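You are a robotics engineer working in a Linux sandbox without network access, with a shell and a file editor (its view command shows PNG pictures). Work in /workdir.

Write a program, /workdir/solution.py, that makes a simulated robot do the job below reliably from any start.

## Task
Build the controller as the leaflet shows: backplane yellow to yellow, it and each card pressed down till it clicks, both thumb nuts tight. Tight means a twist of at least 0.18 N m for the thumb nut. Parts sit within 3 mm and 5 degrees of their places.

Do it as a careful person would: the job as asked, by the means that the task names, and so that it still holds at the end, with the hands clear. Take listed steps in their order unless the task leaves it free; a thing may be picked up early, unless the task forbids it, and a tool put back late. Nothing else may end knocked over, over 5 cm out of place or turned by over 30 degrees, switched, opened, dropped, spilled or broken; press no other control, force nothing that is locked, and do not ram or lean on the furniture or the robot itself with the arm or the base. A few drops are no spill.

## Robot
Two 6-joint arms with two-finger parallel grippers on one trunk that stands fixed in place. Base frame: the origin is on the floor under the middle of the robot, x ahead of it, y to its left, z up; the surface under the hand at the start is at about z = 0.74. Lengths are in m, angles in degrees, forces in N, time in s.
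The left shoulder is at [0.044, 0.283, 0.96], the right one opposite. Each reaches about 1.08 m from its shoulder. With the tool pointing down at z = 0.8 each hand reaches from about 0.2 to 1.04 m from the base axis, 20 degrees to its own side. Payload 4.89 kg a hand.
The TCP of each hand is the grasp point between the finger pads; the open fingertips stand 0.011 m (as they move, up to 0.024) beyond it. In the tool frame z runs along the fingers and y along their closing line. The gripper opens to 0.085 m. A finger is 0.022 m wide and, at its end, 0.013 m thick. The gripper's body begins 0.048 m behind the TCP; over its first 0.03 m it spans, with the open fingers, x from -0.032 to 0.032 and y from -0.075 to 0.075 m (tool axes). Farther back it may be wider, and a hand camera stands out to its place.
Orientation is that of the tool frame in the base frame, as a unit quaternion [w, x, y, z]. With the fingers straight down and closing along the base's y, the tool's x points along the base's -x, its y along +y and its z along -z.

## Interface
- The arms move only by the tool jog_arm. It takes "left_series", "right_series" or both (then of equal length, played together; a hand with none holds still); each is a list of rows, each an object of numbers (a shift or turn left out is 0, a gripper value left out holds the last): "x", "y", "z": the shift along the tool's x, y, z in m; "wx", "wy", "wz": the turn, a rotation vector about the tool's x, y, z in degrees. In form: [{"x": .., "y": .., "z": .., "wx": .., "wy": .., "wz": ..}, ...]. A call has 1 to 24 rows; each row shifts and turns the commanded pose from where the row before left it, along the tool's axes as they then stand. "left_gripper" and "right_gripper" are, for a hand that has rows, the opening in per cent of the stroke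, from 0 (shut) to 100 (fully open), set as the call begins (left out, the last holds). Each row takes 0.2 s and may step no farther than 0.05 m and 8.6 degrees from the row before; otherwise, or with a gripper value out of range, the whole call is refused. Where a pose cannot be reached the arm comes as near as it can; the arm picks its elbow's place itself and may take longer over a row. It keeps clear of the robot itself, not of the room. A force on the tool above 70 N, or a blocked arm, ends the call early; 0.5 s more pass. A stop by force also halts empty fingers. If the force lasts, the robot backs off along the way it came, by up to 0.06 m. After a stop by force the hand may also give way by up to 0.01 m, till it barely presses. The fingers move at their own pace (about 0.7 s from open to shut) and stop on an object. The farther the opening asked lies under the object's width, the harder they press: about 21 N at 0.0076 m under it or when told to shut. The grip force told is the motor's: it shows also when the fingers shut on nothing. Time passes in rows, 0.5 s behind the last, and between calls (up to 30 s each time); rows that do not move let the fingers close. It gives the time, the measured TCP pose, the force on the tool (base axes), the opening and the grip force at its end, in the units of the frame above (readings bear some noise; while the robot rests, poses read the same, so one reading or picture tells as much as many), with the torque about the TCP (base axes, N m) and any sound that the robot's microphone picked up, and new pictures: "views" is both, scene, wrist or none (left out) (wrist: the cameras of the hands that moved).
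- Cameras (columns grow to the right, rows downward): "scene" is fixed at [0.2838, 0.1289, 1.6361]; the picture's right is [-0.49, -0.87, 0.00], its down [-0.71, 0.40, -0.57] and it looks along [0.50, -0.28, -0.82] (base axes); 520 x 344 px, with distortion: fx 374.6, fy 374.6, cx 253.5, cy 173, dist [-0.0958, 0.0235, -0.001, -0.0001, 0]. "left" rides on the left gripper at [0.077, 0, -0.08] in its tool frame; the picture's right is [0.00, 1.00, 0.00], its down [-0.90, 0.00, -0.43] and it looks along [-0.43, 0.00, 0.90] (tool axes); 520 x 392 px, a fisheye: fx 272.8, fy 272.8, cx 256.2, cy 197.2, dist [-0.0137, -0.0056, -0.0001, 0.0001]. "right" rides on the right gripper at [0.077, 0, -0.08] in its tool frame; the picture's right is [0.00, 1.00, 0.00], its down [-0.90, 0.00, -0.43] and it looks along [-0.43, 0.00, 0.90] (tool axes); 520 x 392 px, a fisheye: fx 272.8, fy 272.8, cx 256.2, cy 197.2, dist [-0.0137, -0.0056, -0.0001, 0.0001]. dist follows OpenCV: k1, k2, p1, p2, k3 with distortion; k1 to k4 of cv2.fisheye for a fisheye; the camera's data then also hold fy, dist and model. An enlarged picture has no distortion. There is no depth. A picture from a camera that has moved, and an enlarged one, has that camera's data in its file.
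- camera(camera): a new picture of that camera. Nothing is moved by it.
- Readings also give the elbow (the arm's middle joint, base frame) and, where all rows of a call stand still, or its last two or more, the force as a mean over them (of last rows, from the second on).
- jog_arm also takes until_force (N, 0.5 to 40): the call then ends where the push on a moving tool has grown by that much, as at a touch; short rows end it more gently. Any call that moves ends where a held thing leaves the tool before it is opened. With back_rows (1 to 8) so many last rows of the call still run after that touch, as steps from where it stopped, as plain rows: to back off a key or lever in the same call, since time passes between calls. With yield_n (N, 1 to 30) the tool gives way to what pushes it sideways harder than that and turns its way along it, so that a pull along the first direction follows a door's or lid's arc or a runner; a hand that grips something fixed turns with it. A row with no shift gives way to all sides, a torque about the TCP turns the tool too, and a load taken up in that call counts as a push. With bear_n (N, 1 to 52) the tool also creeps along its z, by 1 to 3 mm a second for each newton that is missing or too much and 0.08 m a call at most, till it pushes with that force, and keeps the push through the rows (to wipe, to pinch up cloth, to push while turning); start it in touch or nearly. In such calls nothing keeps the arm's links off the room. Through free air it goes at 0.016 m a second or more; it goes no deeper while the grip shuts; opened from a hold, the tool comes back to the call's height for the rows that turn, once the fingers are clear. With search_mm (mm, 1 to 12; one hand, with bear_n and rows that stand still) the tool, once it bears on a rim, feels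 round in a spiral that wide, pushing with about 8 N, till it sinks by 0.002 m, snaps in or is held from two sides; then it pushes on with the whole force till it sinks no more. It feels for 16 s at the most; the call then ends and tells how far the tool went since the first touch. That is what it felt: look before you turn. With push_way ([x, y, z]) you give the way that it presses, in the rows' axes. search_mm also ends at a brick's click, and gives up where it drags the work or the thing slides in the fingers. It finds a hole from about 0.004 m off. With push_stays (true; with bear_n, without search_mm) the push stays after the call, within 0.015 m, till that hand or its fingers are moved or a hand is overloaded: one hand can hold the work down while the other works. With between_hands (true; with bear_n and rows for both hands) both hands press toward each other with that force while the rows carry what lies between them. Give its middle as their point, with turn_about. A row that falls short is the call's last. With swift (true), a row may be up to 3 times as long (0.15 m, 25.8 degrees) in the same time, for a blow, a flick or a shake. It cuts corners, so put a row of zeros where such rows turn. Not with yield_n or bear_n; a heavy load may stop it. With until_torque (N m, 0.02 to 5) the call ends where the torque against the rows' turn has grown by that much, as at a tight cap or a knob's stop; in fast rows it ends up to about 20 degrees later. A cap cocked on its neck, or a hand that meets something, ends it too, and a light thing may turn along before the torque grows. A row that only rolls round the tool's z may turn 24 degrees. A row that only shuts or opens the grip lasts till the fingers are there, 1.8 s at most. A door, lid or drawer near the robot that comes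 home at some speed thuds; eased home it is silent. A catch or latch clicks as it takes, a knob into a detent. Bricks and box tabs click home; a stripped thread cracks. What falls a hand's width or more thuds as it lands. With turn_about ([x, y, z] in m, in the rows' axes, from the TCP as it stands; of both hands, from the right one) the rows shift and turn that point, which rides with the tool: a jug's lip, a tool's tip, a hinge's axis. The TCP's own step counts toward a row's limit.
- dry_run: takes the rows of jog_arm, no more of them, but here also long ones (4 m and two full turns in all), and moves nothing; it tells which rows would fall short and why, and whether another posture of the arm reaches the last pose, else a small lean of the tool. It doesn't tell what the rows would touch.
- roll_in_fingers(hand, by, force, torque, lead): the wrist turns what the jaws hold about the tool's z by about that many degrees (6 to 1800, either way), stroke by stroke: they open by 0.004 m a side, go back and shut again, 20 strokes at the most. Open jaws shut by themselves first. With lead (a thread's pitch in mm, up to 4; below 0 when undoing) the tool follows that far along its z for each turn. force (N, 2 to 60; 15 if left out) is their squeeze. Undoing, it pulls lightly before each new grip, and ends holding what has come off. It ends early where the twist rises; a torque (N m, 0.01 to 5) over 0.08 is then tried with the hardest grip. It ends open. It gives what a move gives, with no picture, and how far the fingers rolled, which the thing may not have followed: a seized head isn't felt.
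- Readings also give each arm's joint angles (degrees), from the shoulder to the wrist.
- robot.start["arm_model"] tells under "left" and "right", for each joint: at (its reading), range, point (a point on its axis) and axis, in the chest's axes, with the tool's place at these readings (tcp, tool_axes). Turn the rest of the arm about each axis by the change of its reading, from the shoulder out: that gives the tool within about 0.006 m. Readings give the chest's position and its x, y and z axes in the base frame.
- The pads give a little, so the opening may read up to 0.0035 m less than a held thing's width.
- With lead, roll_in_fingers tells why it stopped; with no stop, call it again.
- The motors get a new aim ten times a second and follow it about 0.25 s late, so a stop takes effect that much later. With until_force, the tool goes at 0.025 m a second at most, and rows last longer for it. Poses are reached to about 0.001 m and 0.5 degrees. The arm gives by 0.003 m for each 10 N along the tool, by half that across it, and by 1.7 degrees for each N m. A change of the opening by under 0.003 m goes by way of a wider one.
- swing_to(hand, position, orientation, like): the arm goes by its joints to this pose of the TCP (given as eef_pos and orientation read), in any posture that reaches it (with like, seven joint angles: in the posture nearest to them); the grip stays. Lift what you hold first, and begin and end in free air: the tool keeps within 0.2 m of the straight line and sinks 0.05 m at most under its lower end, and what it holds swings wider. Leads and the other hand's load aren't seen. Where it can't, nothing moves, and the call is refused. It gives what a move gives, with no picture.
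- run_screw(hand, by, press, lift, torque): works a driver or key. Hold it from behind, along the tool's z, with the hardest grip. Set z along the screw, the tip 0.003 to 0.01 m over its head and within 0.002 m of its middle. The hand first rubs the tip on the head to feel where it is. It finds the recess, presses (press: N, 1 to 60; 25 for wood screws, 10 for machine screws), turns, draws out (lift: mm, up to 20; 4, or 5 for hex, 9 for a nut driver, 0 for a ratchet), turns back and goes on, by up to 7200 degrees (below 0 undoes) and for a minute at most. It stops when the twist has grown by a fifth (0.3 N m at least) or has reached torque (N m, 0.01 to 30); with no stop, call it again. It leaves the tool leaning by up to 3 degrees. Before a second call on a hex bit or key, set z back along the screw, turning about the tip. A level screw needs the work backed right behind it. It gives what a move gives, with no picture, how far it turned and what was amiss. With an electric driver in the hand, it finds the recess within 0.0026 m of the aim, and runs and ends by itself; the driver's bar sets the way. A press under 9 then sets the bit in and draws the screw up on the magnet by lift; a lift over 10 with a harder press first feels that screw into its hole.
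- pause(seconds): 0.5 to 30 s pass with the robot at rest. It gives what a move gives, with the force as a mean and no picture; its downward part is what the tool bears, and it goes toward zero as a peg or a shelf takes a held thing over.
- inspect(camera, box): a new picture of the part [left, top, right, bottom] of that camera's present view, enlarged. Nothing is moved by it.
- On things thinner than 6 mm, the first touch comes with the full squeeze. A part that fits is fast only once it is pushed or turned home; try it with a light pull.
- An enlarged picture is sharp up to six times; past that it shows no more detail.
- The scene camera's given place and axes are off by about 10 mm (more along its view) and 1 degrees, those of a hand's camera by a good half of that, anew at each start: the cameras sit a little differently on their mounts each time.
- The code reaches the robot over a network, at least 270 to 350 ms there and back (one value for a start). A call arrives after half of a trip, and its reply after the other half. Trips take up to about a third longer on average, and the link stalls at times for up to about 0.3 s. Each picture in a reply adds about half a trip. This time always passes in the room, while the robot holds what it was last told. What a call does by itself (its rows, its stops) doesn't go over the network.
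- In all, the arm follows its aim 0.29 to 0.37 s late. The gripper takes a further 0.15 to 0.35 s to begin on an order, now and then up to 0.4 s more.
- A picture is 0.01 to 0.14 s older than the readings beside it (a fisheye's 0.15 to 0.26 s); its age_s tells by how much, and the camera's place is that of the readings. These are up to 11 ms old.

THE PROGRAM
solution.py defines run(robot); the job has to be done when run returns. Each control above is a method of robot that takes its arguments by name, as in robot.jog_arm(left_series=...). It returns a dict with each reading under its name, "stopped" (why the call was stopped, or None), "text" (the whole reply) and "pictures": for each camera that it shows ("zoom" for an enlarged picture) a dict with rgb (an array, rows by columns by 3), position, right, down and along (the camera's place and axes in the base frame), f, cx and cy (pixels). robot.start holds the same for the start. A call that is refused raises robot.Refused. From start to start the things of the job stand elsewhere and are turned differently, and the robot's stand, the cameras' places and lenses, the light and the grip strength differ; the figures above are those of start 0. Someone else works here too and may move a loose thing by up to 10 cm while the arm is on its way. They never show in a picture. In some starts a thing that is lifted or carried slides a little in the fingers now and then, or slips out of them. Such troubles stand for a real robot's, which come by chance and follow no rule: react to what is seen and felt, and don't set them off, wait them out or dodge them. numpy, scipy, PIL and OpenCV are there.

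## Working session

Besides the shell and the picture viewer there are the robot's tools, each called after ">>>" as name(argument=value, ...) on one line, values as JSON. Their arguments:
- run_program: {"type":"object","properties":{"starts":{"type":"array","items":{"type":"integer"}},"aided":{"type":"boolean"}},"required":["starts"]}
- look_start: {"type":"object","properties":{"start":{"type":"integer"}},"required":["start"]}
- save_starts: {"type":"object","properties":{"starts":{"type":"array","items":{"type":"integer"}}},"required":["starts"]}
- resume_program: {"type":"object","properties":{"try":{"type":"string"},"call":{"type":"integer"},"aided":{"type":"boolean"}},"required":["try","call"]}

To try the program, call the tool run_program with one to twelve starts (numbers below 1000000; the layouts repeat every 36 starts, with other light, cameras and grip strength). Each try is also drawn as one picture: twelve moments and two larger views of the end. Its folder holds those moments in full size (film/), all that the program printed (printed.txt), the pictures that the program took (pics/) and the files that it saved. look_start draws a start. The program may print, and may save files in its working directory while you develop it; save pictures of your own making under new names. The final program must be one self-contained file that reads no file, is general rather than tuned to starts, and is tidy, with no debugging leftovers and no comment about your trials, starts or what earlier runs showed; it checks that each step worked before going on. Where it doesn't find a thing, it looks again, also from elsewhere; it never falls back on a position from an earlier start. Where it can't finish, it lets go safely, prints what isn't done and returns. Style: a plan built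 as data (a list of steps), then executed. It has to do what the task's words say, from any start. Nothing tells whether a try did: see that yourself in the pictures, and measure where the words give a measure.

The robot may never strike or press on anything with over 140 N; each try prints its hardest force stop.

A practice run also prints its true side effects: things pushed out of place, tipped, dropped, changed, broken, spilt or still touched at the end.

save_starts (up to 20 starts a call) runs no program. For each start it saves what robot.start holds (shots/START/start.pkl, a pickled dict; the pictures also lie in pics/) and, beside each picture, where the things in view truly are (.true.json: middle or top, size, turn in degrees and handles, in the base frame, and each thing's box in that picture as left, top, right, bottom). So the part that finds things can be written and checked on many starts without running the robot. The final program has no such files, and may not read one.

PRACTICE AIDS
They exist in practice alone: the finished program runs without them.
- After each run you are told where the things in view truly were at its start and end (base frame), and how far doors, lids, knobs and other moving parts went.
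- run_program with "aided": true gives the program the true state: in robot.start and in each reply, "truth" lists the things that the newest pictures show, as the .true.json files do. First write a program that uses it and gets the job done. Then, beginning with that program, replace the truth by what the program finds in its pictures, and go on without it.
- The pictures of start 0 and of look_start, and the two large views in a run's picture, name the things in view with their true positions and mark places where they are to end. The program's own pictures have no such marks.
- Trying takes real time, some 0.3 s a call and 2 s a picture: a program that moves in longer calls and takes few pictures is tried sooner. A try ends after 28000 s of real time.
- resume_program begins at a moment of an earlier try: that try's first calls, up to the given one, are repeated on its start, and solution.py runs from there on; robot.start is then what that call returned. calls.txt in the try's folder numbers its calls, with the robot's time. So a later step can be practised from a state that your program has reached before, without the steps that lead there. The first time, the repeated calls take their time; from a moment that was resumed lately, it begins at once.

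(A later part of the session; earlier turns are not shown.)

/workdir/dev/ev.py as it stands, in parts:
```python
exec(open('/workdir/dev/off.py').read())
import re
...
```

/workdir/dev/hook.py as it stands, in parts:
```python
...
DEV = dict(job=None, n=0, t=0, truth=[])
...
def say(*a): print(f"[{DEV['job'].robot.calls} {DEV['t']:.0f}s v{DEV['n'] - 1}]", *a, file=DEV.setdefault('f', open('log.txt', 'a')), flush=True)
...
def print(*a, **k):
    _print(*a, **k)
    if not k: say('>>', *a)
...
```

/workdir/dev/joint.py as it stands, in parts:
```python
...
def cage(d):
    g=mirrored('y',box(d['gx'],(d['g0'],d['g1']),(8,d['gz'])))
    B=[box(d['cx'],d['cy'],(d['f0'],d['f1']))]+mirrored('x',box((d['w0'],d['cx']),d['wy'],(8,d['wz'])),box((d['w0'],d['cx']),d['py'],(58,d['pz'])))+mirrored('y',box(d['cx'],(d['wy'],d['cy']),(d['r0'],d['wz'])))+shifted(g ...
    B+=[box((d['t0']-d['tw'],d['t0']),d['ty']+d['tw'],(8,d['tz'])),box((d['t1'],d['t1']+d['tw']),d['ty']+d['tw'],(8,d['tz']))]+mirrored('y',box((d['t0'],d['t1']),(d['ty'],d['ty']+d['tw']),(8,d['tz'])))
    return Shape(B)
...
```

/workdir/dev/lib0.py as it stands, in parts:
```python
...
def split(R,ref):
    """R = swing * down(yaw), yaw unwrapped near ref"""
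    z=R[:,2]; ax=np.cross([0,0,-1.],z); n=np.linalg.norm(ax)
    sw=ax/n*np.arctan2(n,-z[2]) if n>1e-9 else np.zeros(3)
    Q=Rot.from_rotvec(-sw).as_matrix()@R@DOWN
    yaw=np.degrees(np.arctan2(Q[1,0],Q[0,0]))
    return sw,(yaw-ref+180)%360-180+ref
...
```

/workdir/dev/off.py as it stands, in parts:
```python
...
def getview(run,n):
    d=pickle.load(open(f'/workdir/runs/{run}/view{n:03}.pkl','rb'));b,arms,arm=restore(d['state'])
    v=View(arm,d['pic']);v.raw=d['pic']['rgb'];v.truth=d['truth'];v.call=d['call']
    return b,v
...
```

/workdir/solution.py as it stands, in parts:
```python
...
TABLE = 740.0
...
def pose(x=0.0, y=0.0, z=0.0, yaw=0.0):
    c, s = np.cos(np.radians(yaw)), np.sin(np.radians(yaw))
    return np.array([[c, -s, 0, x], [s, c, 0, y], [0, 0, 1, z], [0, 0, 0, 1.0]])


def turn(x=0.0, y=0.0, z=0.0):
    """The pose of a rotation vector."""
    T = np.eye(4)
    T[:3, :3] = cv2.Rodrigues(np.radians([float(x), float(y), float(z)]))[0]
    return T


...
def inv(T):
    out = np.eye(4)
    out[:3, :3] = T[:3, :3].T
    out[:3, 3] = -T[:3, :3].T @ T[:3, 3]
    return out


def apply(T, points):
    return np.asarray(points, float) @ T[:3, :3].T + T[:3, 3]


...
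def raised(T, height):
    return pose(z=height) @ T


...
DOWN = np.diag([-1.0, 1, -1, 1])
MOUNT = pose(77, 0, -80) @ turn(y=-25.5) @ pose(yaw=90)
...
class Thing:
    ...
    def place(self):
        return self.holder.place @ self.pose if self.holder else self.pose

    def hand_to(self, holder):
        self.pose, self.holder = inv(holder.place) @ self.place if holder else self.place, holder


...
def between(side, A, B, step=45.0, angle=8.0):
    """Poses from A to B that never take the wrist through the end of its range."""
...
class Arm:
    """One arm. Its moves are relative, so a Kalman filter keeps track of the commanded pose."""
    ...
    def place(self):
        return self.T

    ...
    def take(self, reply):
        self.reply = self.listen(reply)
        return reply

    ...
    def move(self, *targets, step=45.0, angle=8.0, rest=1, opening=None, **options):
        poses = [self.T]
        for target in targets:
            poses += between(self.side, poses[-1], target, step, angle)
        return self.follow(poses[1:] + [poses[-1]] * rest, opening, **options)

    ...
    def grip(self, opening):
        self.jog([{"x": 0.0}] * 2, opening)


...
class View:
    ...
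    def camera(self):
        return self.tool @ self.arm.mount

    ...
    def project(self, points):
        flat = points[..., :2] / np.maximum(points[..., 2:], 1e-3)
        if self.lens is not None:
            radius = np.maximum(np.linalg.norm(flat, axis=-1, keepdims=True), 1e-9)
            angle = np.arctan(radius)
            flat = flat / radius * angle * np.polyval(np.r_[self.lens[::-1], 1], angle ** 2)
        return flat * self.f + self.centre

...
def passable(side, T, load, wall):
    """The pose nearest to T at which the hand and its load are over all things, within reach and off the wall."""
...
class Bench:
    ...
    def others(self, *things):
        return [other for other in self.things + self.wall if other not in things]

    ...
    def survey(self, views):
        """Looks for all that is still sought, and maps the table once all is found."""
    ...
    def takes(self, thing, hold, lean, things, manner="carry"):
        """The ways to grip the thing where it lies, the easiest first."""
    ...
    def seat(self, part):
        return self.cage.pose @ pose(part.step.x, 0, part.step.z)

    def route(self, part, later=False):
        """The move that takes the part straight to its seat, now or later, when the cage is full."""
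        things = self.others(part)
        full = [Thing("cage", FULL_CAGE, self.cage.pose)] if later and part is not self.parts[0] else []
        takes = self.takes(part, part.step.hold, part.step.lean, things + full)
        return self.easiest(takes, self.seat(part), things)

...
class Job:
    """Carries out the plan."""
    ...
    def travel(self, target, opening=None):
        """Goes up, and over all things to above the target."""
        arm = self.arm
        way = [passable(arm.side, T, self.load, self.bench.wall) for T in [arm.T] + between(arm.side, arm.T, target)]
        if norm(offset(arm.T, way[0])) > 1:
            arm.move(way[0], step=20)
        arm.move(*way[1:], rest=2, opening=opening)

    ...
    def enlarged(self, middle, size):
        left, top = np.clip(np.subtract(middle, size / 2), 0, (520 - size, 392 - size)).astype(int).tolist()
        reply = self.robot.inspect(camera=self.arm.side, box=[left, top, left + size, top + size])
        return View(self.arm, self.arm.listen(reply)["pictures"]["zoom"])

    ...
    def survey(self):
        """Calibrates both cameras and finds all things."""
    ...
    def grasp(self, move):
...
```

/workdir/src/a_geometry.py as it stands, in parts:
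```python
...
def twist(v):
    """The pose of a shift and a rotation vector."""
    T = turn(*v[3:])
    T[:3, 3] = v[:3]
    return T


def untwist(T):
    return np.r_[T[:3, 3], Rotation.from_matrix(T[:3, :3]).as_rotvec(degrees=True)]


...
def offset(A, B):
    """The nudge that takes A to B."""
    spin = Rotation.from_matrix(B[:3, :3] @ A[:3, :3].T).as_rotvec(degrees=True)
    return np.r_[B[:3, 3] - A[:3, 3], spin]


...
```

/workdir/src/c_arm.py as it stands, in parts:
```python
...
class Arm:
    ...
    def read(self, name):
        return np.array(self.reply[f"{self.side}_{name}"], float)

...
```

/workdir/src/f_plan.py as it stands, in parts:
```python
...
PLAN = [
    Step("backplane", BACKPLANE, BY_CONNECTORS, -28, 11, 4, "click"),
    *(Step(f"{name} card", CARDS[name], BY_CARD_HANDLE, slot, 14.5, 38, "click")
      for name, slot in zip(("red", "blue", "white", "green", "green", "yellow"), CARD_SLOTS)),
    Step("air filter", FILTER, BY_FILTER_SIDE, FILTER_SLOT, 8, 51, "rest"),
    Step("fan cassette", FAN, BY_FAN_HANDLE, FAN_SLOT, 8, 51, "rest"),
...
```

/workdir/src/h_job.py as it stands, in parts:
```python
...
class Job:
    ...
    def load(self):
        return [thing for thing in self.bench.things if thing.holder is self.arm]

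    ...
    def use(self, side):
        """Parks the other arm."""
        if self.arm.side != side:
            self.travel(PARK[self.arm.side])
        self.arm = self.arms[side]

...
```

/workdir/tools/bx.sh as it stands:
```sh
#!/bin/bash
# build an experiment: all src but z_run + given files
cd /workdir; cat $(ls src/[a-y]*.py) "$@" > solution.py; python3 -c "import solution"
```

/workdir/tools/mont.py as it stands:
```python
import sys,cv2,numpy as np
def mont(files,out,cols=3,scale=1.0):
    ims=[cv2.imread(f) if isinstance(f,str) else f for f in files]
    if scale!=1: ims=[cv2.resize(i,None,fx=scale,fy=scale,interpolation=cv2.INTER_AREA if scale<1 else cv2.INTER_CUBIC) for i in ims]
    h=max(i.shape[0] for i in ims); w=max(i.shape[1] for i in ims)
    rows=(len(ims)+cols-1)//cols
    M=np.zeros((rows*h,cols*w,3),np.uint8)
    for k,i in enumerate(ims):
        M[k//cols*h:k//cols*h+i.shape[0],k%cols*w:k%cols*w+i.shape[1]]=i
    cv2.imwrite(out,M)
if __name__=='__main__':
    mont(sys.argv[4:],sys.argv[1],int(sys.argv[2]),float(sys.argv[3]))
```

```bash
cd /workdir && cat /tmp/bash_jobs.1000/32c4d0e44a5f/stdout /tmp/bash_jobs.1000/32c4d0e44a5f/stderr; python3 - <<'E'
import pickle,numpy as np
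np.set_printoptions(suppress=True,precision=1,linewidth=170)
R=pickle.load(open('/tmp/R.pkl','rb'))
for r in R:
    if np.abs(r[5][:2]).max()>3.2 : print(r[:4],r[4],r[5],(r[4]+r[5]))
E
```

```text
0 [-0.68 -0.03] 1.2156981664318833 1.2511801226384838 [np.float64(1.22), np.float64(1.02), np.float64(0.9), np.float64(0.87), np.float64(0.95)]
1 [-0.71 -0.21] 1.1548022363088408 1.1679866332728142 [np.float64(1.15), np.float64(0.97), np.float64(0.84), np.float64(0.81), np.float64(0.87)]
('024_start0', 54, 'thumb nut', 'left') [-0.6 -1.5 -0.2] [ 3.5  1.2 -3.3] [ 2.9 -0.3 -3.5]
('024_start1', 40, 'cage', 'right') [1.1 1.6 0.3] [-0.2 -3.3 -0.1] [ 0.9 -1.7  0.2]
('024_start1', 54, 'thumb nut', 'left') [-1.9  0.2 -0.4] [ 3.5  0.  -1.4] [ 1.5  0.2 -1.7]
('024_start1', 56, 'cage', 'left') [-4.  -1.5  0.3] [ 4.6  0.1 -1.3] [ 0.7 -1.4 -1. ]
('024_start1', 57, 'cage', 'left') [-2.8 -2.2  0.3] [ 3.9  1.7 -1. ] [ 1.1 -0.6 -0.7]
('025_start14', 8, 'cage', 'right') [1.9 3.3 0.3] [-1.7 -4.2 -3.7] [ 0.2 -0.8 -3.4]
('025_start14', 31, 'cage', 'right') [3.4 3.9 0.3] [-3.1 -4.4 -1.7] [ 0.3 -0.5 -1.4]
('025_start14', 65, 'cage', 'right') [-2.  -0.   0.2] [ 3.3 -0.3 -0.5] [ 1.3 -0.4 -0.2]
('025_start5', 21, 'white card', 'right') [-3.   0.3  0.3] [ 4.1 -2.4  1.7] [ 1.1 -2.   2. ]
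('025_start5', 23, 'cage', 'right') [-3.6 -1.1  0.3] [ 3.8  0.2 -1.7] [ 0.2 -0.9 -1.4]
('025_start5', 29, 'green card', 'right') [ 1.5 -2.6  0.3] [-1.7  3.8  1.9] [-0.2  1.2  2.2]
('025_start6', 8, 'cage', 'right') [1.1 2.8 0.2] [ 0.9 -3.6 -0.9] [ 2.  -0.8 -0.6]
('025_start6', 20, 'cage', 'right') [0.3 2.  0.3] [ 0.8 -3.5 -1.4] [ 1.1 -1.6 -1.1]
('025_start8', 8, 'cage', 'right') [-0.3  2.4  0.2] [-0.  -3.7  2.9] [-0.3 -1.3  3.1]
```

```bash
cd /workdir
cat > dev/x4.py <<'E'


def run(robot):
    import pickle
    rng = np.random.default_rng(1)
    arm = Arm(robot, "right", collections.Counter())
    arm.correct = lambda: None
    L = []
    def campose(p):
        T=np.eye(4);T[:3,0]=p['right'];T[:3,1]=p['down'];T[:3,2]=p['along'];T[:3,3]=np.array(p['position'])*1000;return T
    for k in range(30):
        goal = pose(rng.uniform(620, 800), rng.uniform(-500, 50), rng.uniform(930, 1030), rng.uniform(-20, 20)) @ DOWN
        for kind in ("far", "pause", "small", "slow"):
            if kind == "far": arm.move(goal, rest=2)
            if kind == "pause": arm.take(robot.pause(seconds=1))
            if kind == "small": arm.move(pose(1, 1, 0) @ arm.T)
            if kind == "slow": arm.move(raised(arm.T, -20), step=5, angle=2, rest=2, until_force=6)
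            L.append((kind, arm.T.copy(), arm.measured, arm.reply["text"]))
            if kind == "far" and k % 3 == 0:
                r = robot.camera(camera="right")
                L.append(("pic", arm.T.copy(), campose(r["pictures"]["right"]) @ inv(MOUNT), r["text"]))
    pickle.dump(L, open("L.pkl", "wb"))
E
tools/bx.sh dev/x4.py; tail -5 solution.py
```

```text
            L.append((kind, arm.T.copy(), arm.measured, arm.reply["text"]))
            if kind == "far" and k % 3 == 0:
                r = robot.camera(camera="right")
                L.append(("pic", arm.T.copy(), campose(r["pictures"]["right"]) @ inv(MOUNT), r["text"]))
    pickle.dump(L, open("L.pkl", "wb"))
```

>>> run_program(starts=[16,14])

```text
start 16: the program ran to its end; ended at 245 s after 130 calls; force stops 0; side effects: none; picture: runs/026_start16/film.png
truly, at the start (base frame, m): card cage middle [0.719, -0.212, 0.799], turned -81.0 degrees; fan cassette middle [0.86, -0.505, 0.792], turned -90.0 degrees; air filter middle [0.86, -0.455, 0.792], turned -90.0 degrees; retaining bar middle [0.862, -0.274, 0.745], turned 86.0 degrees; backplane middle [0.708, -0.612, 0.746], turned -69.0 degrees; red plug-in card middle [0.74, 0.029, 0.788], turned -90.0 degrees; blue plug-in card middle [0.74, 0.134, 0.788], turned -90.0 degrees; white plug-in card middle [0.74, -0.036, 0.788], turned -90.0 degrees; green plug-in card middle [0.74, 0.1, 0.788], turned -90.0 degrees; green plug-in card middle [0.74, -0.002, 0.788], turned -90.0 degrees; yellow plug-in card middle [0.74, 0.064, 0.788], turned -90.0 degrees; thumb nut middle [0.836, -0.065, 0.747], turned -34.0 degrees; thumb nut middle [0.904, 0.018, 0.747], turned 11.0 degrees
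truly, at the end (base frame, m): card cage middle [0.719, -0.212, 0.799], turned -81.0 degrees; fan cassette middle [0.86, -0.505, 0.792], turned -90.0 degrees; air filter middle [0.86, -0.455, 0.792], turned -90.0 degrees; retaining bar middle [0.862, -0.274, 0.745], turned 86.0 degrees; backplane middle [0.708, -0.612, 0.746], turned -69.0 degrees; red plug-in card middle [0.74, 0.029, 0.788], turned -90.0 degrees; blue plug-in card middle [0.74, 0.134, 0.788], turned -90.0 degrees; white plug-in card middle [0.74, -0.036, 0.788], turned -90.0 degrees; green plug-in card middle [0.74, 0.1, 0.788], turned -90.0 degrees; green plug-in card middle [0.74, -0.002, 0.788], turned -90.0 degrees; yellow plug-in card middle [0.74, 0.064, 0.788], turned -90.0 degrees; thumb nut middle [0.836, -0.065, 0.747], turned -34.0 degrees; thumb nut middle [0.904, 0.018, 0.747], turned 11.0 degrees

start 14: the program ran to its end; ended at 247 s after 130 calls; force stops 0; side effects: none; picture: runs/026_start14/film.png
truly, at the start (base frame, m): card cage middle [0.821, -0.241, 0.799], turned -76.0 degrees; fan cassette middle [0.91, -0.505, 0.792], turned -90.0 degrees; air filter middle [0.91, -0.455, 0.792], turned -90.0 degrees; retaining bar middle [1.01, -0.252, 0.745], turned 98.0 degrees; backplane middle [0.733, -0.515, 0.746], turned 14.0 degrees; red plug-in card middle [0.79, 0.029, 0.788], turned -90.0 degrees; blue plug-in card middle [0.79, 0.134, 0.788], turned -90.0 degrees; white plug-in card middle [0.79, -0.036, 0.788], turned -90.0 degrees; green plug-in card middle [0.79, 0.1, 0.788], turned -90.0 degrees; green plug-in card middle [0.79, -0.002, 0.788], turned -90.0 degrees; yellow plug-in card middle [0.79, 0.064, 0.788], turned -90.0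 degrees; thumb nut middle [0.683, -0.187, 0.747], turned 79.0 degrees; thumb nut middle [0.675, 0.154, 0.747], turned 146.0 degrees
truly, at the end (base frame, m): card cage middle [0.821, -0.241, 0.799], turned -76.0 degrees; fan cassette middle [0.91, -0.505, 0.792], turned -90.0 degrees; air filter middle [0.91, -0.455, 0.792], turned -90.0 degrees; retaining bar middle [1.01, -0.252, 0.745], turned 98.0 degrees; backplane middle [0.733, -0.515, 0.746], turned 14.0 degrees; red plug-in card middle [0.79, 0.029, 0.788], turned -90.0 degrees; blue plug-in card middle [0.79, 0.134, 0.788], turned -90.0 degrees; white plug-in card middle [0.79, -0.036, 0.788], turned -90.0 degrees; green plug-in card middle [0.79, 0.1, 0.788], turned -90.0 degrees; green plug-in card middle [0.79, -0.002, 0.788], turned -90.0 degrees; yellow plug-in card middle [0.79, 0.064, 0.788], turned -90.0 degrees; thumb nut middle [0.683, -0.187, 0.747], turned 79.0 degrees; thumb nut middle [0.675, 0.154, 0.747], turned 146.0 degrees
```

```bash
cd /workdir && cat > /tmp/c.py <<'E'
exec(open('/workdir/dev/off.py').read())
np.set_printoptions(precision=1)
import matplotlib; matplotlib.use('Agg'); import matplotlib.pyplot as plt
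fig,ax=plt.subplots(4,1,figsize=(14,10))
for i,run in enumerate(('026_start16','026_start14')):
    L=pickle.load(open(f'/workdir/runs/{run}/L.pkl','rb'))
    # base-frame error with the first reading's error removed by least squares
    E=np.array([untwist(M@inv(T)) for k,T,M,_ in L]);C=twist(np.median(E,0))
    E=np.array([offset(C@T,M) for k,T,M,_ in L]);E-=np.median(E,0)
    ax[2*i].plot(E[:,:3],'.-');ax[2*i+1].plot(E[:,3:],'.-')
    for j,(k,*_) in enumerate(L):
        if k=='far': ax[2*i].axvline(j,color='k',alpha=.1);ax[2*i+1].axvline(j,color='k',alpha=.1)
    for kind in ('far','pic','pause','small','slow'): print(run,kind,E[[l[0]==kind for l in L]].std(0).round(2).tolist())
plt.tight_layout();plt.savefig('v/a.png',dpi=80)
E
python3 /tmp/c.py
```

```text
Traceback (most recent call last):
  File "/tmp/c.py", line 3, in <module>
    import matplotlib; matplotlib.use('Agg'); import matplotlib.pyplot as plt
    ^^^^^^^^^^^^^^^^^
ModuleNotFoundError: No module named 'matplotlib'
```

```bash
cd /workdir && cat > /tmp/c.py <<'E'
exec(open('/workdir/dev/off.py').read())
im=np.full((800,1400,3),255,'uint8')
for i,run in enumerate(('026_start16','026_start14')):
    L=pickle.load(open(f'/workdir/runs/{run}/L.pkl','rb'))
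    E=np.array([untwist(M@inv(T)) for k,T,M,_ in L]);C=twist(np.median(E,0))
    E=np.array([offset(C@T,M) for k,T,M,_ in L]);E-=np.median(E,0)
    for r,(cols,sc) in enumerate(((E[:,:3],20),(E[:,3:],150))):
        y0=100+200*(2*i+r);cv2.line(im,(0,y0),(1400,y0),(0,0,0))
        for j,(k,*_) in enumerate(L):
            if k=='far': cv2.line(im,(10*j+10,y0-90),(10*j+10,y0+90),(220,220,220))
        for c,col in zip(cols.T,((0,0,255),(0,160,0),(255,0,0))):
            P=np.c_[10*np.arange(len(c))+10,y0-sc*c].astype(np.int32);cv2.polylines(im,[P],False,col)
            for p in P: cv2.circle(im,tuple(map(int,p)),2,col,-1)
    for kind in ('far','pic','pause','small','slow'): print(run,kind,E[[l[0]==kind for l in L]].std(0))
cv2.imwrite('v/a.png',im)
E
python3 /tmp/c.py
```

```text
026_start16 far [1.86 1.88 1.36 0.15 0.15 0.16]
026_start16 pic [2.29 1.66 1.44 0.15 0.12 0.11]
026_start16 pause [1.87 1.85 1.36 0.15 0.14 0.15]
026_start16 small [1.62 1.47 1.23 0.16 0.14 0.16]
026_start16 slow [1.16 0.99 0.95 0.14 0.14 0.16]
026_start14 far [1.65 1.88 1.5  0.14 0.13 0.13]
026_start14 pic [2.32 2.3  1.4  0.1  0.13 0.13]
026_start14 pause [1.67 1.83 1.5  0.14 0.14 0.13]
026_start14 small [1.41 1.35 1.44 0.14 0.14 0.12]
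026_start14 slow [0.83 0.95 0.85 0.14 0.14 0.12]
```

View /workdir/v/a.png

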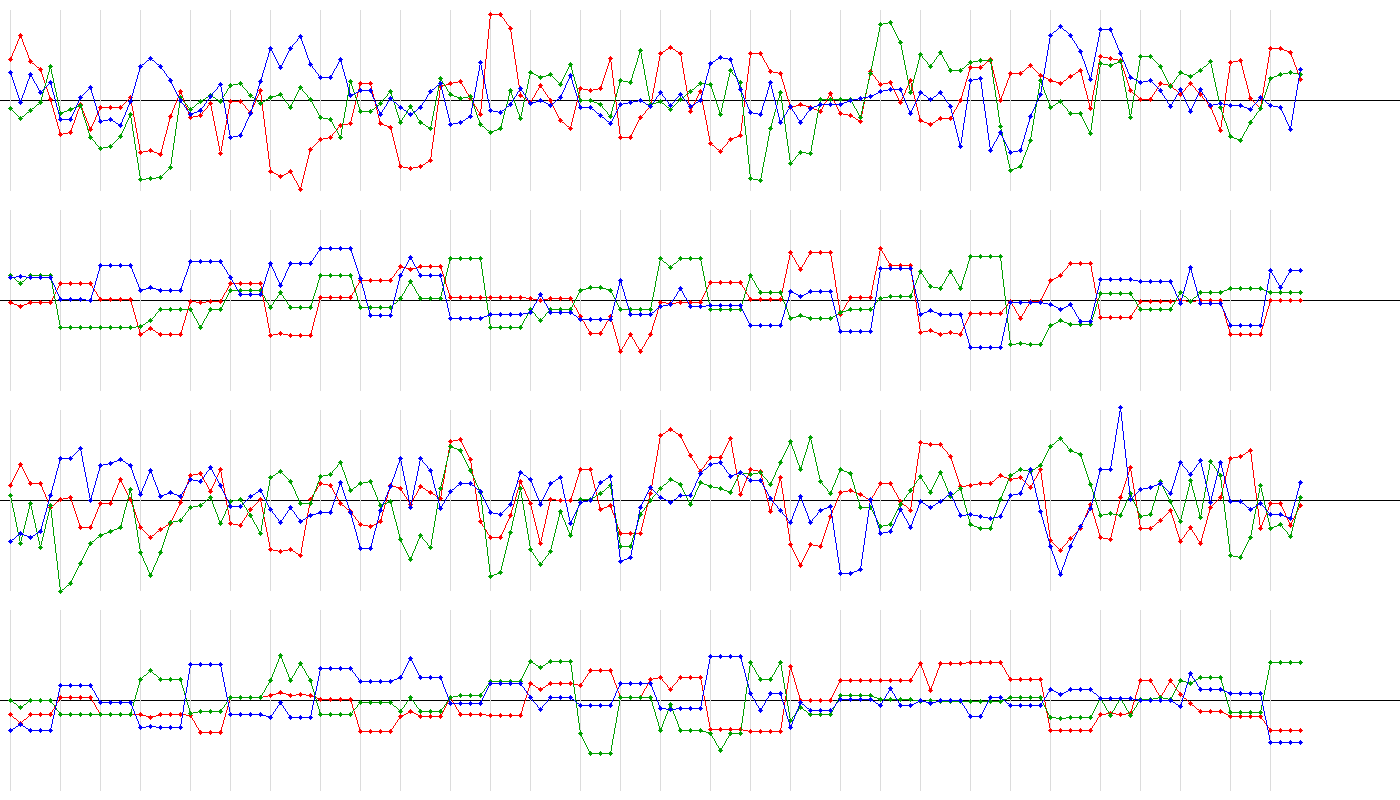

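```bash
cd /workdir
cp -r src dev/src_ctx4
cat > dev/x5.py <<'E'


def run(robot):
    job = Job(robot); b = job.bench
    job.survey()
    rng = np.random.default_rng(int(abs(b.cage.pose[1, 3]) * 1000))
    order = list(rng.permutation([1, 2, 3, 4, 6])[:3]) + [rng.choice([7, 8]), rng.choice([0, 9, 10])]
    for n, k in enumerate(order):
        part = b.parts[k]
        try:
            move = b.route(part) or next(b.takes(part, part.step.hold, part.step.hold.lean, b.others(part)), None)
            if not move: continue
            job.grasp(move); arm = job.arm
            try:
                mode = rng.choice(["rise", "way", "way", "cage"])
                arm.move(raised(arm.T, move.hold.rise if mode != "rise" else rng.uniform(45, 95)), step=10)
                target = (move.goal if move.goal is not None else b.seat(part)) @ move.grasp
                way = [passable(arm.side, T, job.load, b.wall) for T in [arm.T] + between(arm.side, arm.T, target, 10)]
                if mode != "rise":
                    arm.move(way[0], step=20)
                    end = way[-1] if mode == "cage" else way[rng.integers(len(way))]
                    arm.move(pose(*rng.normal(0, 5, 2), -15) @ end)
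                arm.grip(60)
            except Trouble as t: say('trouble', t)
            spot = part.place[:3, 3].copy(); at = part.place.copy()
            part.hand_to(None); b.things.remove(part)
            arm.move(raised(arm.T, 30))
            first = DEV['n']
            for lx, ly in ((0, 0), (0, -22), (25, -8), (0, 22), (-25, -8)):
                T = turn(lx, ly) @ DOWN
                aim = (T @ turn(y=-15))[:3, 2]
                T[:3, 3] = np.r_[spot[:2], TABLE + 50] - 290 * aim - T[:3, :3] @ MOUNT[:3, 3]
                job.travel(T, 85)
                px = job.lenses[arm.side].project(apply(inv(arm.T @ arm.mount), np.r_[spot[:2], TABLE + 50]))
                job.enlarged(px, 300)
            pickle.dump(dict(k=k, at=at, views=list(range(first, DEV['n'])), mode=mode), open(f'drop{n}.pkl', 'wb'))
            say('DROP', part.name, mode, spot, first)
        except Trouble as t:
            say('trouble', t); job.arm.move(raised(job.arm.T, 30), opening=40)
E
python3 - <<'E'
import glob
parts=[p for p in sorted(glob.glob('/workdir/src/*.py')) if 'z_run' not in p]+['/workdir/dev/hook.py','/workdir/dev/x5.py']
open('/workdir/solution.py','w').write(''.join(open(p).read() for p in parts))
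E
```

```text
(no output)
```

>>> run_program(starts=[0,1,3,5,6,7,9,11], aided=true)

```text
start 0: the program ran to its end; ended at 261 s after 118 calls; force stops 0; side effects: cc card1 on the floor; picture: runs/027_start0/film.png
truly, at the start (base frame, m): card cage middle [0.712, -0.15, 0.799], turned 119.0 degrees; fan cassette middle [0.86, -0.405, 0.792], turned -90.0 degrees; air filter middle [0.86, -0.355, 0.792], turned -90.0 degrees; retaining bar middle [0.885, -0.136, 0.745], turned 103.0 degrees; backplane middle [0.705, -0.486, 0.746], turned -53.0 degrees; red plug-in card middle [0.74, 0.129, 0.788], turned -90.0 degrees; blue plug-in card middle [0.74, 0.234, 0.788], turned -90.0 degrees; white plug-in card middle [0.74, 0.064, 0.788], turned -90.0 degrees; green plug-in card middle [0.74, 0.2, 0.788], turned -90.0 degrees; green plug-in card middle [0.74, 0.098, 0.788], turned -90.0 degrees; yellow plug-in card middle [0.74, 0.164, 0.788], turned -90.0 degrees; thumb nut middle [0.907, 0.066, 0.747], turned 131.0 degrees; thumb nut middle [0.994, 0.095, 0.747], turned -70.0 degrees
truly, at the end (base frame, m): card cage middle [0.712, -0.15, 0.799], turned 119.0 degrees; fan cassette middle [0.701, -0.137, 0.784], turned -151.0 degrees; air filter middle [0.86, -0.355, 0.792], turned -90.0 degrees; retaining bar middle [0.885, -0.136, 0.745], turned 103.0 degrees; backplane middle [0.705, -0.486, 0.746], turned -53.0 degrees; red plug-in card middle [0.74, 0.129, 0.788], turned -90.0 degrees; blue plug-in card middle [0.332, 0.589, 0.005], turned -110.0 degrees; white plug-in card middle [0.74, 0.064, 0.788], turned -90.0 degrees; green plug-in card middle [0.74, 0.2, 0.788], turned -90.0 degrees; green plug-in card middle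 [0.74, 0.098, 0.788], turned -90.0 degrees; yellow plug-in card middle [0.741, 0.144, 0.788], turned -87.0 degrees; thumb nut middle [0.912, -0.034, 0.747], turned 141.0 degrees; thumb nut middle [0.994, 0.095, 0.747], turned -70.0 degrees; notebook middle [1.14, 0.32, 0.746], turned -82.0 degrees

start 1: the program ran to its end; ended at 255 s after 118 calls; force stops 0; side effects: none; picture: runs/027_start1/film.png
truly, at the start (base frame, m): card cage middle [0.762, -0.164, 0.799], turned -80.0 degrees; fan cassette middle [0.91, -0.405, 0.792], turned -90.0 degrees; air filter middle [0.91, -0.355, 0.792], turned -90.0 degrees; retaining bar middle [0.935, -0.029, 0.745], turned -87.0 degrees; backplane middle [0.797, -0.515, 0.746], turned 153.0 degrees; red plug-in card middle [0.79, 0.129, 0.788], turned -90.0 degrees; blue plug-in card middle [0.79, 0.234, 0.788], turned -90.0 degrees; white plug-in card middle [0.79, 0.064, 0.788], turned -90.0 degrees; green plug-in card middle [0.79, 0.2, 0.788], turned -90.0 degrees; green plug-in card middle [0.79, 0.098, 0.788], turned -90.0 degrees; yellow plug-in card middle [0.79, 0.164, 0.788], turned -90.0 degrees; thumb nut middle [1.009, 0.116, 0.747], turned 30.0 degrees; thumb nut middle [0.947, 0.183, 0.747], turned -48.0 degrees
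truly, at the end (base frame, m): card cage middle [0.762, -0.164, 0.799], turned -80.0 degrees; fan cassette middle [0.91, -0.405, 0.792], turned -90.0 degrees; air filter middle [0.999, -0.068, 0.744], turned 51.0 degrees; retaining bar middle [0.935, -0.029, 0.745], turned -87.0 degrees; backplane middle [0.797, -0.515, 0.746], turned 153.0 degrees; red plug-in card middle [0.734, -0.061, 0.806], turned -80.0 degrees; blue plug-in card middle [0.784, 0.152, 0.765], turned 4.0 degrees; white plug-in card middle [0.79, 0.064, 0.788], turned -90.0 degrees; green plug-in card middle [0.79, 0.202, 0.788], turned -90.0 degrees; green plug-in card middle [0.79, 0.098, 0.788], turned -90.0 degrees; yellow plug-in card middle [0.779, -0.223, 0.777], turned 1.0 degrees; thumb nut middle [1.009, 0.116, 0.747], turned 30.0 degrees; thumb nut middle [0.947, 0.183, 0.747], turned -48.0 degrees; leaflet middle [1.156, -0.225, 0.873], turned -101.0 degrees

start 3: the program ran to its end; ended at 264 s after 130 calls; force stops 0; side effects: cc card0 on the floor; cc filter on the floor; picture: runs/027_start3/film.png
truly, at the start (base frame, m): card cage middle [0.894, -0.214, 0.799], turned -93.0 degrees; fan cassette middle [0.91, -0.505, 0.792], turned -90.0 degrees; air filter middle [0.91, -0.455, 0.792], turned -90.0 degrees; retaining bar middle [0.741, -0.222, 0.745], turned 107.0 degrees; backplane middle [0.758, -0.489, 0.746], turned -81.0 degrees; red plug-in card middle [0.79, 0.029, 0.788], turned -90.0 degrees; blue plug-in card middle [0.79, 0.134, 0.788], turned -90.0 degrees; white plug-in card middle [0.79, -0.036, 0.788], turned -90.0 degrees; green plug-in card middle [0.79, 0.1, 0.788], turned -90.0 degrees; green plug-in card middle [0.79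, -0.002, 0.788], turned -90.0 degrees; yellow plug-in card middle [0.79, 0.064, 0.788], turned -90.0 degrees; thumb nut middle [0.905, 0.122, 0.747], turned -175.0 degrees; thumb nut middle [0.933, 0.196, 0.747], turned -121.0 degrees
truly, at the end (base frame, m): card cage middle [0.894, -0.214, 0.799], turned -93.0 degrees; fan cassette middle [0.91, -0.505, 0.792], turned -90.0 degrees; air filter middle [-0.086, -0.456, 0.047], turned -87.0 degrees; retaining bar middle [0.741, -0.221, 0.745], turned 108.0 degrees; backplane middle [0.758, -0.489, 0.746], turned -81.0 degrees; red plug-in card middle [0.697, -0.09, 0.009], turned -126.0 degrees; blue plug-in card middle [0.79, 0.134, 0.788], turned -90.0 degrees; white plug-in card middle [0.79, -0.036, 0.788], turned -90.0 degrees; green plug-in card middle [0.898, -0.181, 0.791], turned -93.0 degrees; green plug-in card middle [0.79, -0.002, 0.788], turned -90.0 degrees; yellow plug-in card middle [0.892, -0.26, 0.81], turned -93.0 degrees; thumb nut middle [0.905, 0.122, 0.747], turned -175.0 degrees; thumb nut middle [0.933, 0.196, 0.747], turned -121.0 degrees; short blue capsule middle [0.784, 0.75, 0.825], turned -180.0 degrees

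start 5: the program ran to its end; ended at 292 s after 132 calls; force stops 0; side effects: none; picture: runs/027_start5/film.png
truly, at the start (base frame, m): card cage middle [0.726, -0.148, 0.799], turned -102.0 degrees; fan cassette middle [0.86, -0.405, 0.792], turned -90.0 degrees; air filter middle [0.86, -0.355, 0.792], turned -90.0 degrees; retaining bar middle [0.893, -0.1, 0.745], turned 96.0 degrees; backplane middle [0.697, -0.446, 0.746], turned -64.0 degrees; red plug-in card middle [0.74, 0.129, 0.788], turned -90.0 degrees; blue plug-in card middle [0.74, 0.234, 0.788], turned -90.0 degrees; white plug-in card middle [0.74, 0.064, 0.788], turned -90.0 degrees; green plug-in card middle [0.74, 0.2, 0.788], turned -90.0 degrees; green plug-in card middle [0.74, 0.098, 0.788], turned -90.0 degrees; yellow plug-in card middle [0.74, 0.164, 0.788], turned -90.0 degrees; thumb nut middle [0.939, 0.246, 0.747], turned -172.0 degrees; thumb nut middle [0.901, -0.279, 0.747], turned 177.0 degrees
truly, at the end (base frame, m): card cage middle [0.726, -0.148, 0.799], turned -102.0 degrees; fan cassette middle [0.86, -0.405, 0.792], turned -90.0 degrees; air filter middle [0.864, -0.325, 0.752], turned -129.0 degrees; retaining bar middle [0.893, -0.1, 0.745], turned 96.0 degrees; backplane middle [0.697, -0.446, 0.746], turned -64.0 degrees; red plug-in card middle [0.74, 0.129, 0.788], turned -90.0 degrees; blue plug-in card middle [0.739, -0.074, 0.806], turned -102.0 degrees; white plug-in card middle [0.726, 0.024, 0.772], turned -100.0 degrees; green plug-in card middle [0.74, 0.2, 0.788], turned -90.0 degrees; green plug-in card middle [0.74, 0.098, 0.788], turned -90.0 degrees; yellow plug-in card middle [0.716, -0.181, 0.79], turned -102.0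 degrees; thumb nut middle [0.907, 0.194, 0.747], turned -162.0 degrees; thumb nut middle [0.902, -0.278, 0.747], turned 179.0 degrees; notebook middle [1.14, 0.32, 0.746], turned -82.0 degrees

start 6: the program ran to its end; ended at 258 s after 116 calls; force stops 0; side effects: none; picture: runs/027_start6/film.png
truly, at the start (base frame, m): card cage middle [0.774, -0.271, 0.799], turned -90.0 degrees; fan cassette middle [0.86, -0.555, 0.792], turned -90.0 degrees; air filter middle [0.86, -0.505, 0.792], turned -90.0 degrees; retaining bar middle [0.931, -0.31, 0.745], turned 114.0 degrees; backplane middle [0.695, -0.54, 0.746], turned 113.0 degrees; red plug-in card middle [0.74, -0.021, 0.788], turned -90.0 degrees; blue plug-in card middle [0.74, 0.084, 0.788], turned -90.0 degrees; white plug-in card middle [0.74, -0.086, 0.788], turned -90.0 degrees; green plug-in card middle [0.74, 0.05, 0.788], turned -90.0 degrees; green plug-in card middle [0.74, -0.052, 0.788], turned -90.0 degrees; yellow plug-in card middle [0.74, 0.014, 0.788], turned -90.0 degrees; thumb nut middle [0.643, -0.013, 0.747], turned 0.0 degrees; thumb nut middle [0.908, -0.114, 0.747], turned -80.0 degrees
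truly, at the end (base frame, m): card cage middle [0.774, -0.271, 0.799], turned -90.0 degrees; fan cassette middle [0.86, -0.555, 0.792], turned -90.0 degrees; air filter middle [0.86, -0.505, 0.792], turned -90.0 degrees; retaining bar middle [0.931, -0.31, 0.745], turned 114.0 degrees; backplane middle [0.707, -0.633, 0.746], turned 113.0 degrees; red plug-in card middle [0.74, -0.021, 0.788], turned -90.0 degrees; blue plug-in card middle [0.753, -0.098, 0.767], turned -132.0 degrees; white plug-in card middle [0.772, -0.234, 0.813], turned -90.0 degrees; green plug-in card middle [0.776, -0.274, 0.809], turned -101.0 degrees; green plug-in card middle [0.74, -0.05, 0.788], turned -90.0 degrees; yellow plug-in card middle [0.74, 0.014, 0.788], turned -90.0 degrees; thumb nut middle [0.643, -0.013, 0.747], turned 0.0 degrees; thumb nut middle [0.908, -0.114, 0.747], turned -80.0 degrees; short blue capsule middle [0.734, 0.7, 0.825], turned -180.0 degrees

start 7: the program ran to its end; ended at 287 s after 130 calls; force stops 0; side effects: none; picture: runs/027_start7/film.png
truly, at the start (base frame, m): card cage middle [0.843, -0.166, 0.799], turned 11.0 degrees; fan cassette middle [0.86, -0.355, 0.792], turned -90.0 degrees; air filter middle [0.86, -0.305, 0.792], turned -90.0 degrees; retaining bar middle [0.936, 0.166, 0.745], turned 100.0 degrees; backplane middle [0.747, -0.492, 0.746], turned -89.0 degrees; red plug-in card middle [0.74, 0.179, 0.788], turned -90.0 degrees; blue plug-in card middle [0.74, 0.284, 0.788], turned -90.0 degrees; white plug-in card middle [0.74, 0.114, 0.788], turned -90.0 degrees; green plug-in card middle [0.74, 0.25, 0.788], turned -90.0 degrees; green plug-in card middle [0.74, 0.148, 0.788], turned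 -90.0 degrees; yellow plug-in card middle [0.74, 0.214, 0.788], turned -90.0 degrees; thumb nut middle [0.758, 0.042, 0.747], turned -109.0 degrees; thumb nut middle [0.652, 0.037, 0.747], turned -133.0 degrees
truly, at the end (base frame, m): card cage middle [0.844, -0.166, 0.799], turned 11.0 degrees; fan cassette middle [0.915, -0.154, 0.801], turned 11.0 degrees; air filter middle [0.86, -0.305, 0.792], turned -90.0 degrees; retaining bar middle [0.936, 0.166, 0.745], turned 100.0 degrees; backplane middle [0.747, -0.492, 0.746], turned -89.0 degrees; red plug-in card middle [0.74, 0.179, 0.788], turned -90.0 degrees; blue plug-in card middle [0.775, -0.179, 0.794], turned 11.0 degrees; white plug-in card middle [0.74, 0.114, 0.788], turned -90.0 degrees; green plug-in card middle [0.74, 0.25, 0.788], turned -90.0 degrees; green plug-in card middle [0.74, 0.148, 0.788], turned -90.0 degrees; yellow plug-in card middle [0.74, 0.214, 0.788], turned -90.0 degrees; thumb nut middle [0.654, 0.033, 0.747], turned -56.0 degrees; thumb nut middle [0.625, 0.045, 0.747], turned 144.0 degrees

start 9: the program ran to its end; ended at 270 s after 130 calls; force stops 0; side effects: none; picture: runs/027_start9/film.png
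truly, at the start (base frame, m): card cage middle [0.822, -0.287, 0.799], turned -84.0 degrees; fan cassette middle [0.96, -0.555, 0.792], turned -90.0 degrees; air filter middle [0.96, -0.505, 0.792], turned -90.0 degrees; retaining bar middle [0.966, -0.218, 0.745], turned -75.0 degrees; backplane middle [0.825, -0.677, 0.746], turned -14.0 degrees; red plug-in card middle [0.84, -0.021, 0.788], turned -90.0 degrees; blue plug-in card middle [0.84, 0.084, 0.788], turned -90.0 degrees; white plug-in card middle [0.84, -0.086, 0.788], turned -90.0 degrees; green plug-in card middle [0.84, 0.05, 0.788], turned -90.0 degrees; green plug-in card middle [0.84, -0.052, 0.788], turned -90.0 degrees; yellow plug-in card middle [0.84, 0.014, 0.788], turned -90.0 degrees; thumb nut middle [0.734, 0.04, 0.747], turned -47.0 degrees; thumb nut middle [0.836, 0.16, 0.747], turned 114.0 degrees
truly, at the end (base frame, m): card cage middle [0.822, -0.287, 0.799], turned -84.0 degrees; fan cassette middle [0.941, -0.449, 0.752], turned 90.0 degrees; air filter middle [0.96, -0.505, 0.792], turned -90.0 degrees; retaining bar middle [0.966, -0.218, 0.745], turned -75.0 degrees; backplane middle [0.825, -0.677, 0.746], turned -14.0 degrees; red plug-in card middle [0.798, -0.124, 0.767], turned -88.0 degrees; blue plug-in card middle [0.84, 0.084, 0.788], turned -90.0 degrees; white plug-in card middle [1.0, -0.224, 0.751], turned -177.0 degrees; green plug-in card middle [0.84, 0.05, 0.788], turned -90.0 degrees; green plug-in card middle [0.84, -0.052, 0.788], turned -90.0 degrees; yellow plug-in card middle [0.842, 0.014, 0.798], turned -90.0 degrees; thumb nut middle [0.734, 0.04, 0.747], turned -47.0 degrees; thumb nut middle [0.864, 0.245, 0.747], turned -161.0 degrees

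start 11: the program ran to its end; ended at 283 s after 133 calls; force stops 0; side effects: cc fan on the floor; picture: runs/027_start11/film.png
truly, at the start (base frame, m): card cage middle [0.698, -0.216, 0.799], turned -83.0 degrees; fan cassette middle [0.86, -0.505, 0.792], turned -90.0 degrees; air filter middle [0.86, -0.455, 0.792], turned -90.0 degrees; retaining bar middle [0.899, -0.294, 0.745], turned 116.0 degrees; backplane middle [0.657, -0.476, 0.746], turned 85.0 degrees; red plug-in card middle [0.74, 0.029, 0.788], turned -90.0 degrees; blue plug-in card middle [0.74, 0.134, 0.788], turned -90.0 degrees; white plug-in card middle [0.74, -0.036, 0.788], turned -90.0 degrees; green plug-in card middle [0.74, 0.1, 0.788], turned -90.0 degrees; green plug-in card middle [0.74, -0.002, 0.788], turned -90.0 degrees; yellow plug-in card middle [0.74, 0.064, 0.788], turned -90.0 degrees; thumb nut middle [0.857, 0.191, 0.747], turned 159.0 degrees; thumb nut middle [0.878, -0.095, 0.747], turned -123.0 degrees
truly, at the end (base frame, m): card cage middle [0.698, -0.216, 0.799], turned -83.0 degrees; fan cassette middle [0.393, -0.317, 0.009], turned 98.0 degrees; air filter middle [0.86, -0.455, 0.792], turned -90.0 degrees; retaining bar middle [0.899, -0.294, 0.745], turned 116.0 degrees; backplane middle [0.656, -0.476, 0.746], turned 85.0 degrees; red plug-in card middle [0.74, 0.029, 0.788], turned -90.0 degrees; blue plug-in card middle [0.74, 0.134, 0.788], turned -90.0 degrees; white plug-in card middle [0.695, -0.113, 0.808], turned -83.0 degrees; green plug-in card middle [0.699, -0.201, 0.813], turned -83.0 degrees; green plug-in card middle [0.74, -0.002, 0.788], turned -90.0 degrees; yellow plug-in card middle [0.703, -0.278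, 0.799], turned 117.0 degrees; thumb nut middle [0.857, 0.191, 0.747], turned 159.0 degrees; thumb nut middle [0.878, -0.095, 0.747], turned -123.0 degrees; short blue capsule middle [0.734, 0.75, 0.825], turned 180.0 degrees
```

```bash
cd /workdir && cat > /tmp/c.py <<'E'
exec(open('/workdir/dev/off.py').read())
ims=[]
for f in sorted(glob.glob('/workdir/runs/027_*/drop*.pkl')):
    d=pickle.load(open(f,'rb'));run=f.split('/')[-2]
    b,v=getview(run,d['views'][0]);im=cv2.resize(v.raw[60:460,60:460,::-1],(250,250),interpolation=cv2.INTER_AREA)
    cv2.putText(im,f"{run[9:]}.{f[-5]} {PLAN[d['k']].name} {d['mode']}",(3,12),0,.42,(0,255,255));ims.append(im)
mont(ims,'v/a.png',8)
E
python3 /tmp/c.py; grep -h "trouble\|DROP\|heard" runs/027_start{0,3,11}/log.txt
```

```text
[35 91s v12] DROP yellow card rise [740.2 167.6 829.2] 8
[49 124s v14]    ! heard: thud
[50 125s v14]    ! heard: thud
[60 142s v19] DROP blue card way [738.5 132.1 865. ] 15
[68 164s v21] trouble the fingers don't get around the red card
[94 214s v28] DROP fan cassette way [ 748.  -214.9  864.9] 24
[118 261s v35] DROP thumb nut rise [905.7  65.3 804.1] 31
[38 99s v12] DROP yellow card cage [ 885.1 -257.7  865.3] 8
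[50 125s v14]    ! heard: thud
[61 140s v19] DROP green card cage [ 898.6 -193.2  865.1] 15
[73 165s v21]    ! heard: thud, thud
[84 179s v26] DROP red card way [881.8 -89.7 865. ] 22
[96 207s v28]    ! heard: thud, thud, thud
[97 208s v28]    ! heard: thud
[107 220s v33] DROP air filter way [ 905.8 -439.9  865. ] 29
[130 264s v40] DROP retaining bar rise [ 741.2 -223.7  807.9] 36
[39 105s v12] DROP green card way [ 692.  -202.4  865. ] 8
[62 145s v19] DROP white card way [ 722.5 -102.5  865. ] 15
[85 186s v26] DROP yellow card cage [ 694.6 -257.8  864.9] 22
[97 214s v28]    ! heard: thud, thud
[108 229s v33] DROP fan cassette cage [ 701. -292.  865.] 29
[133 282s v40] DROP backplane rise [ 657.  -474.7  789.1] 36
```

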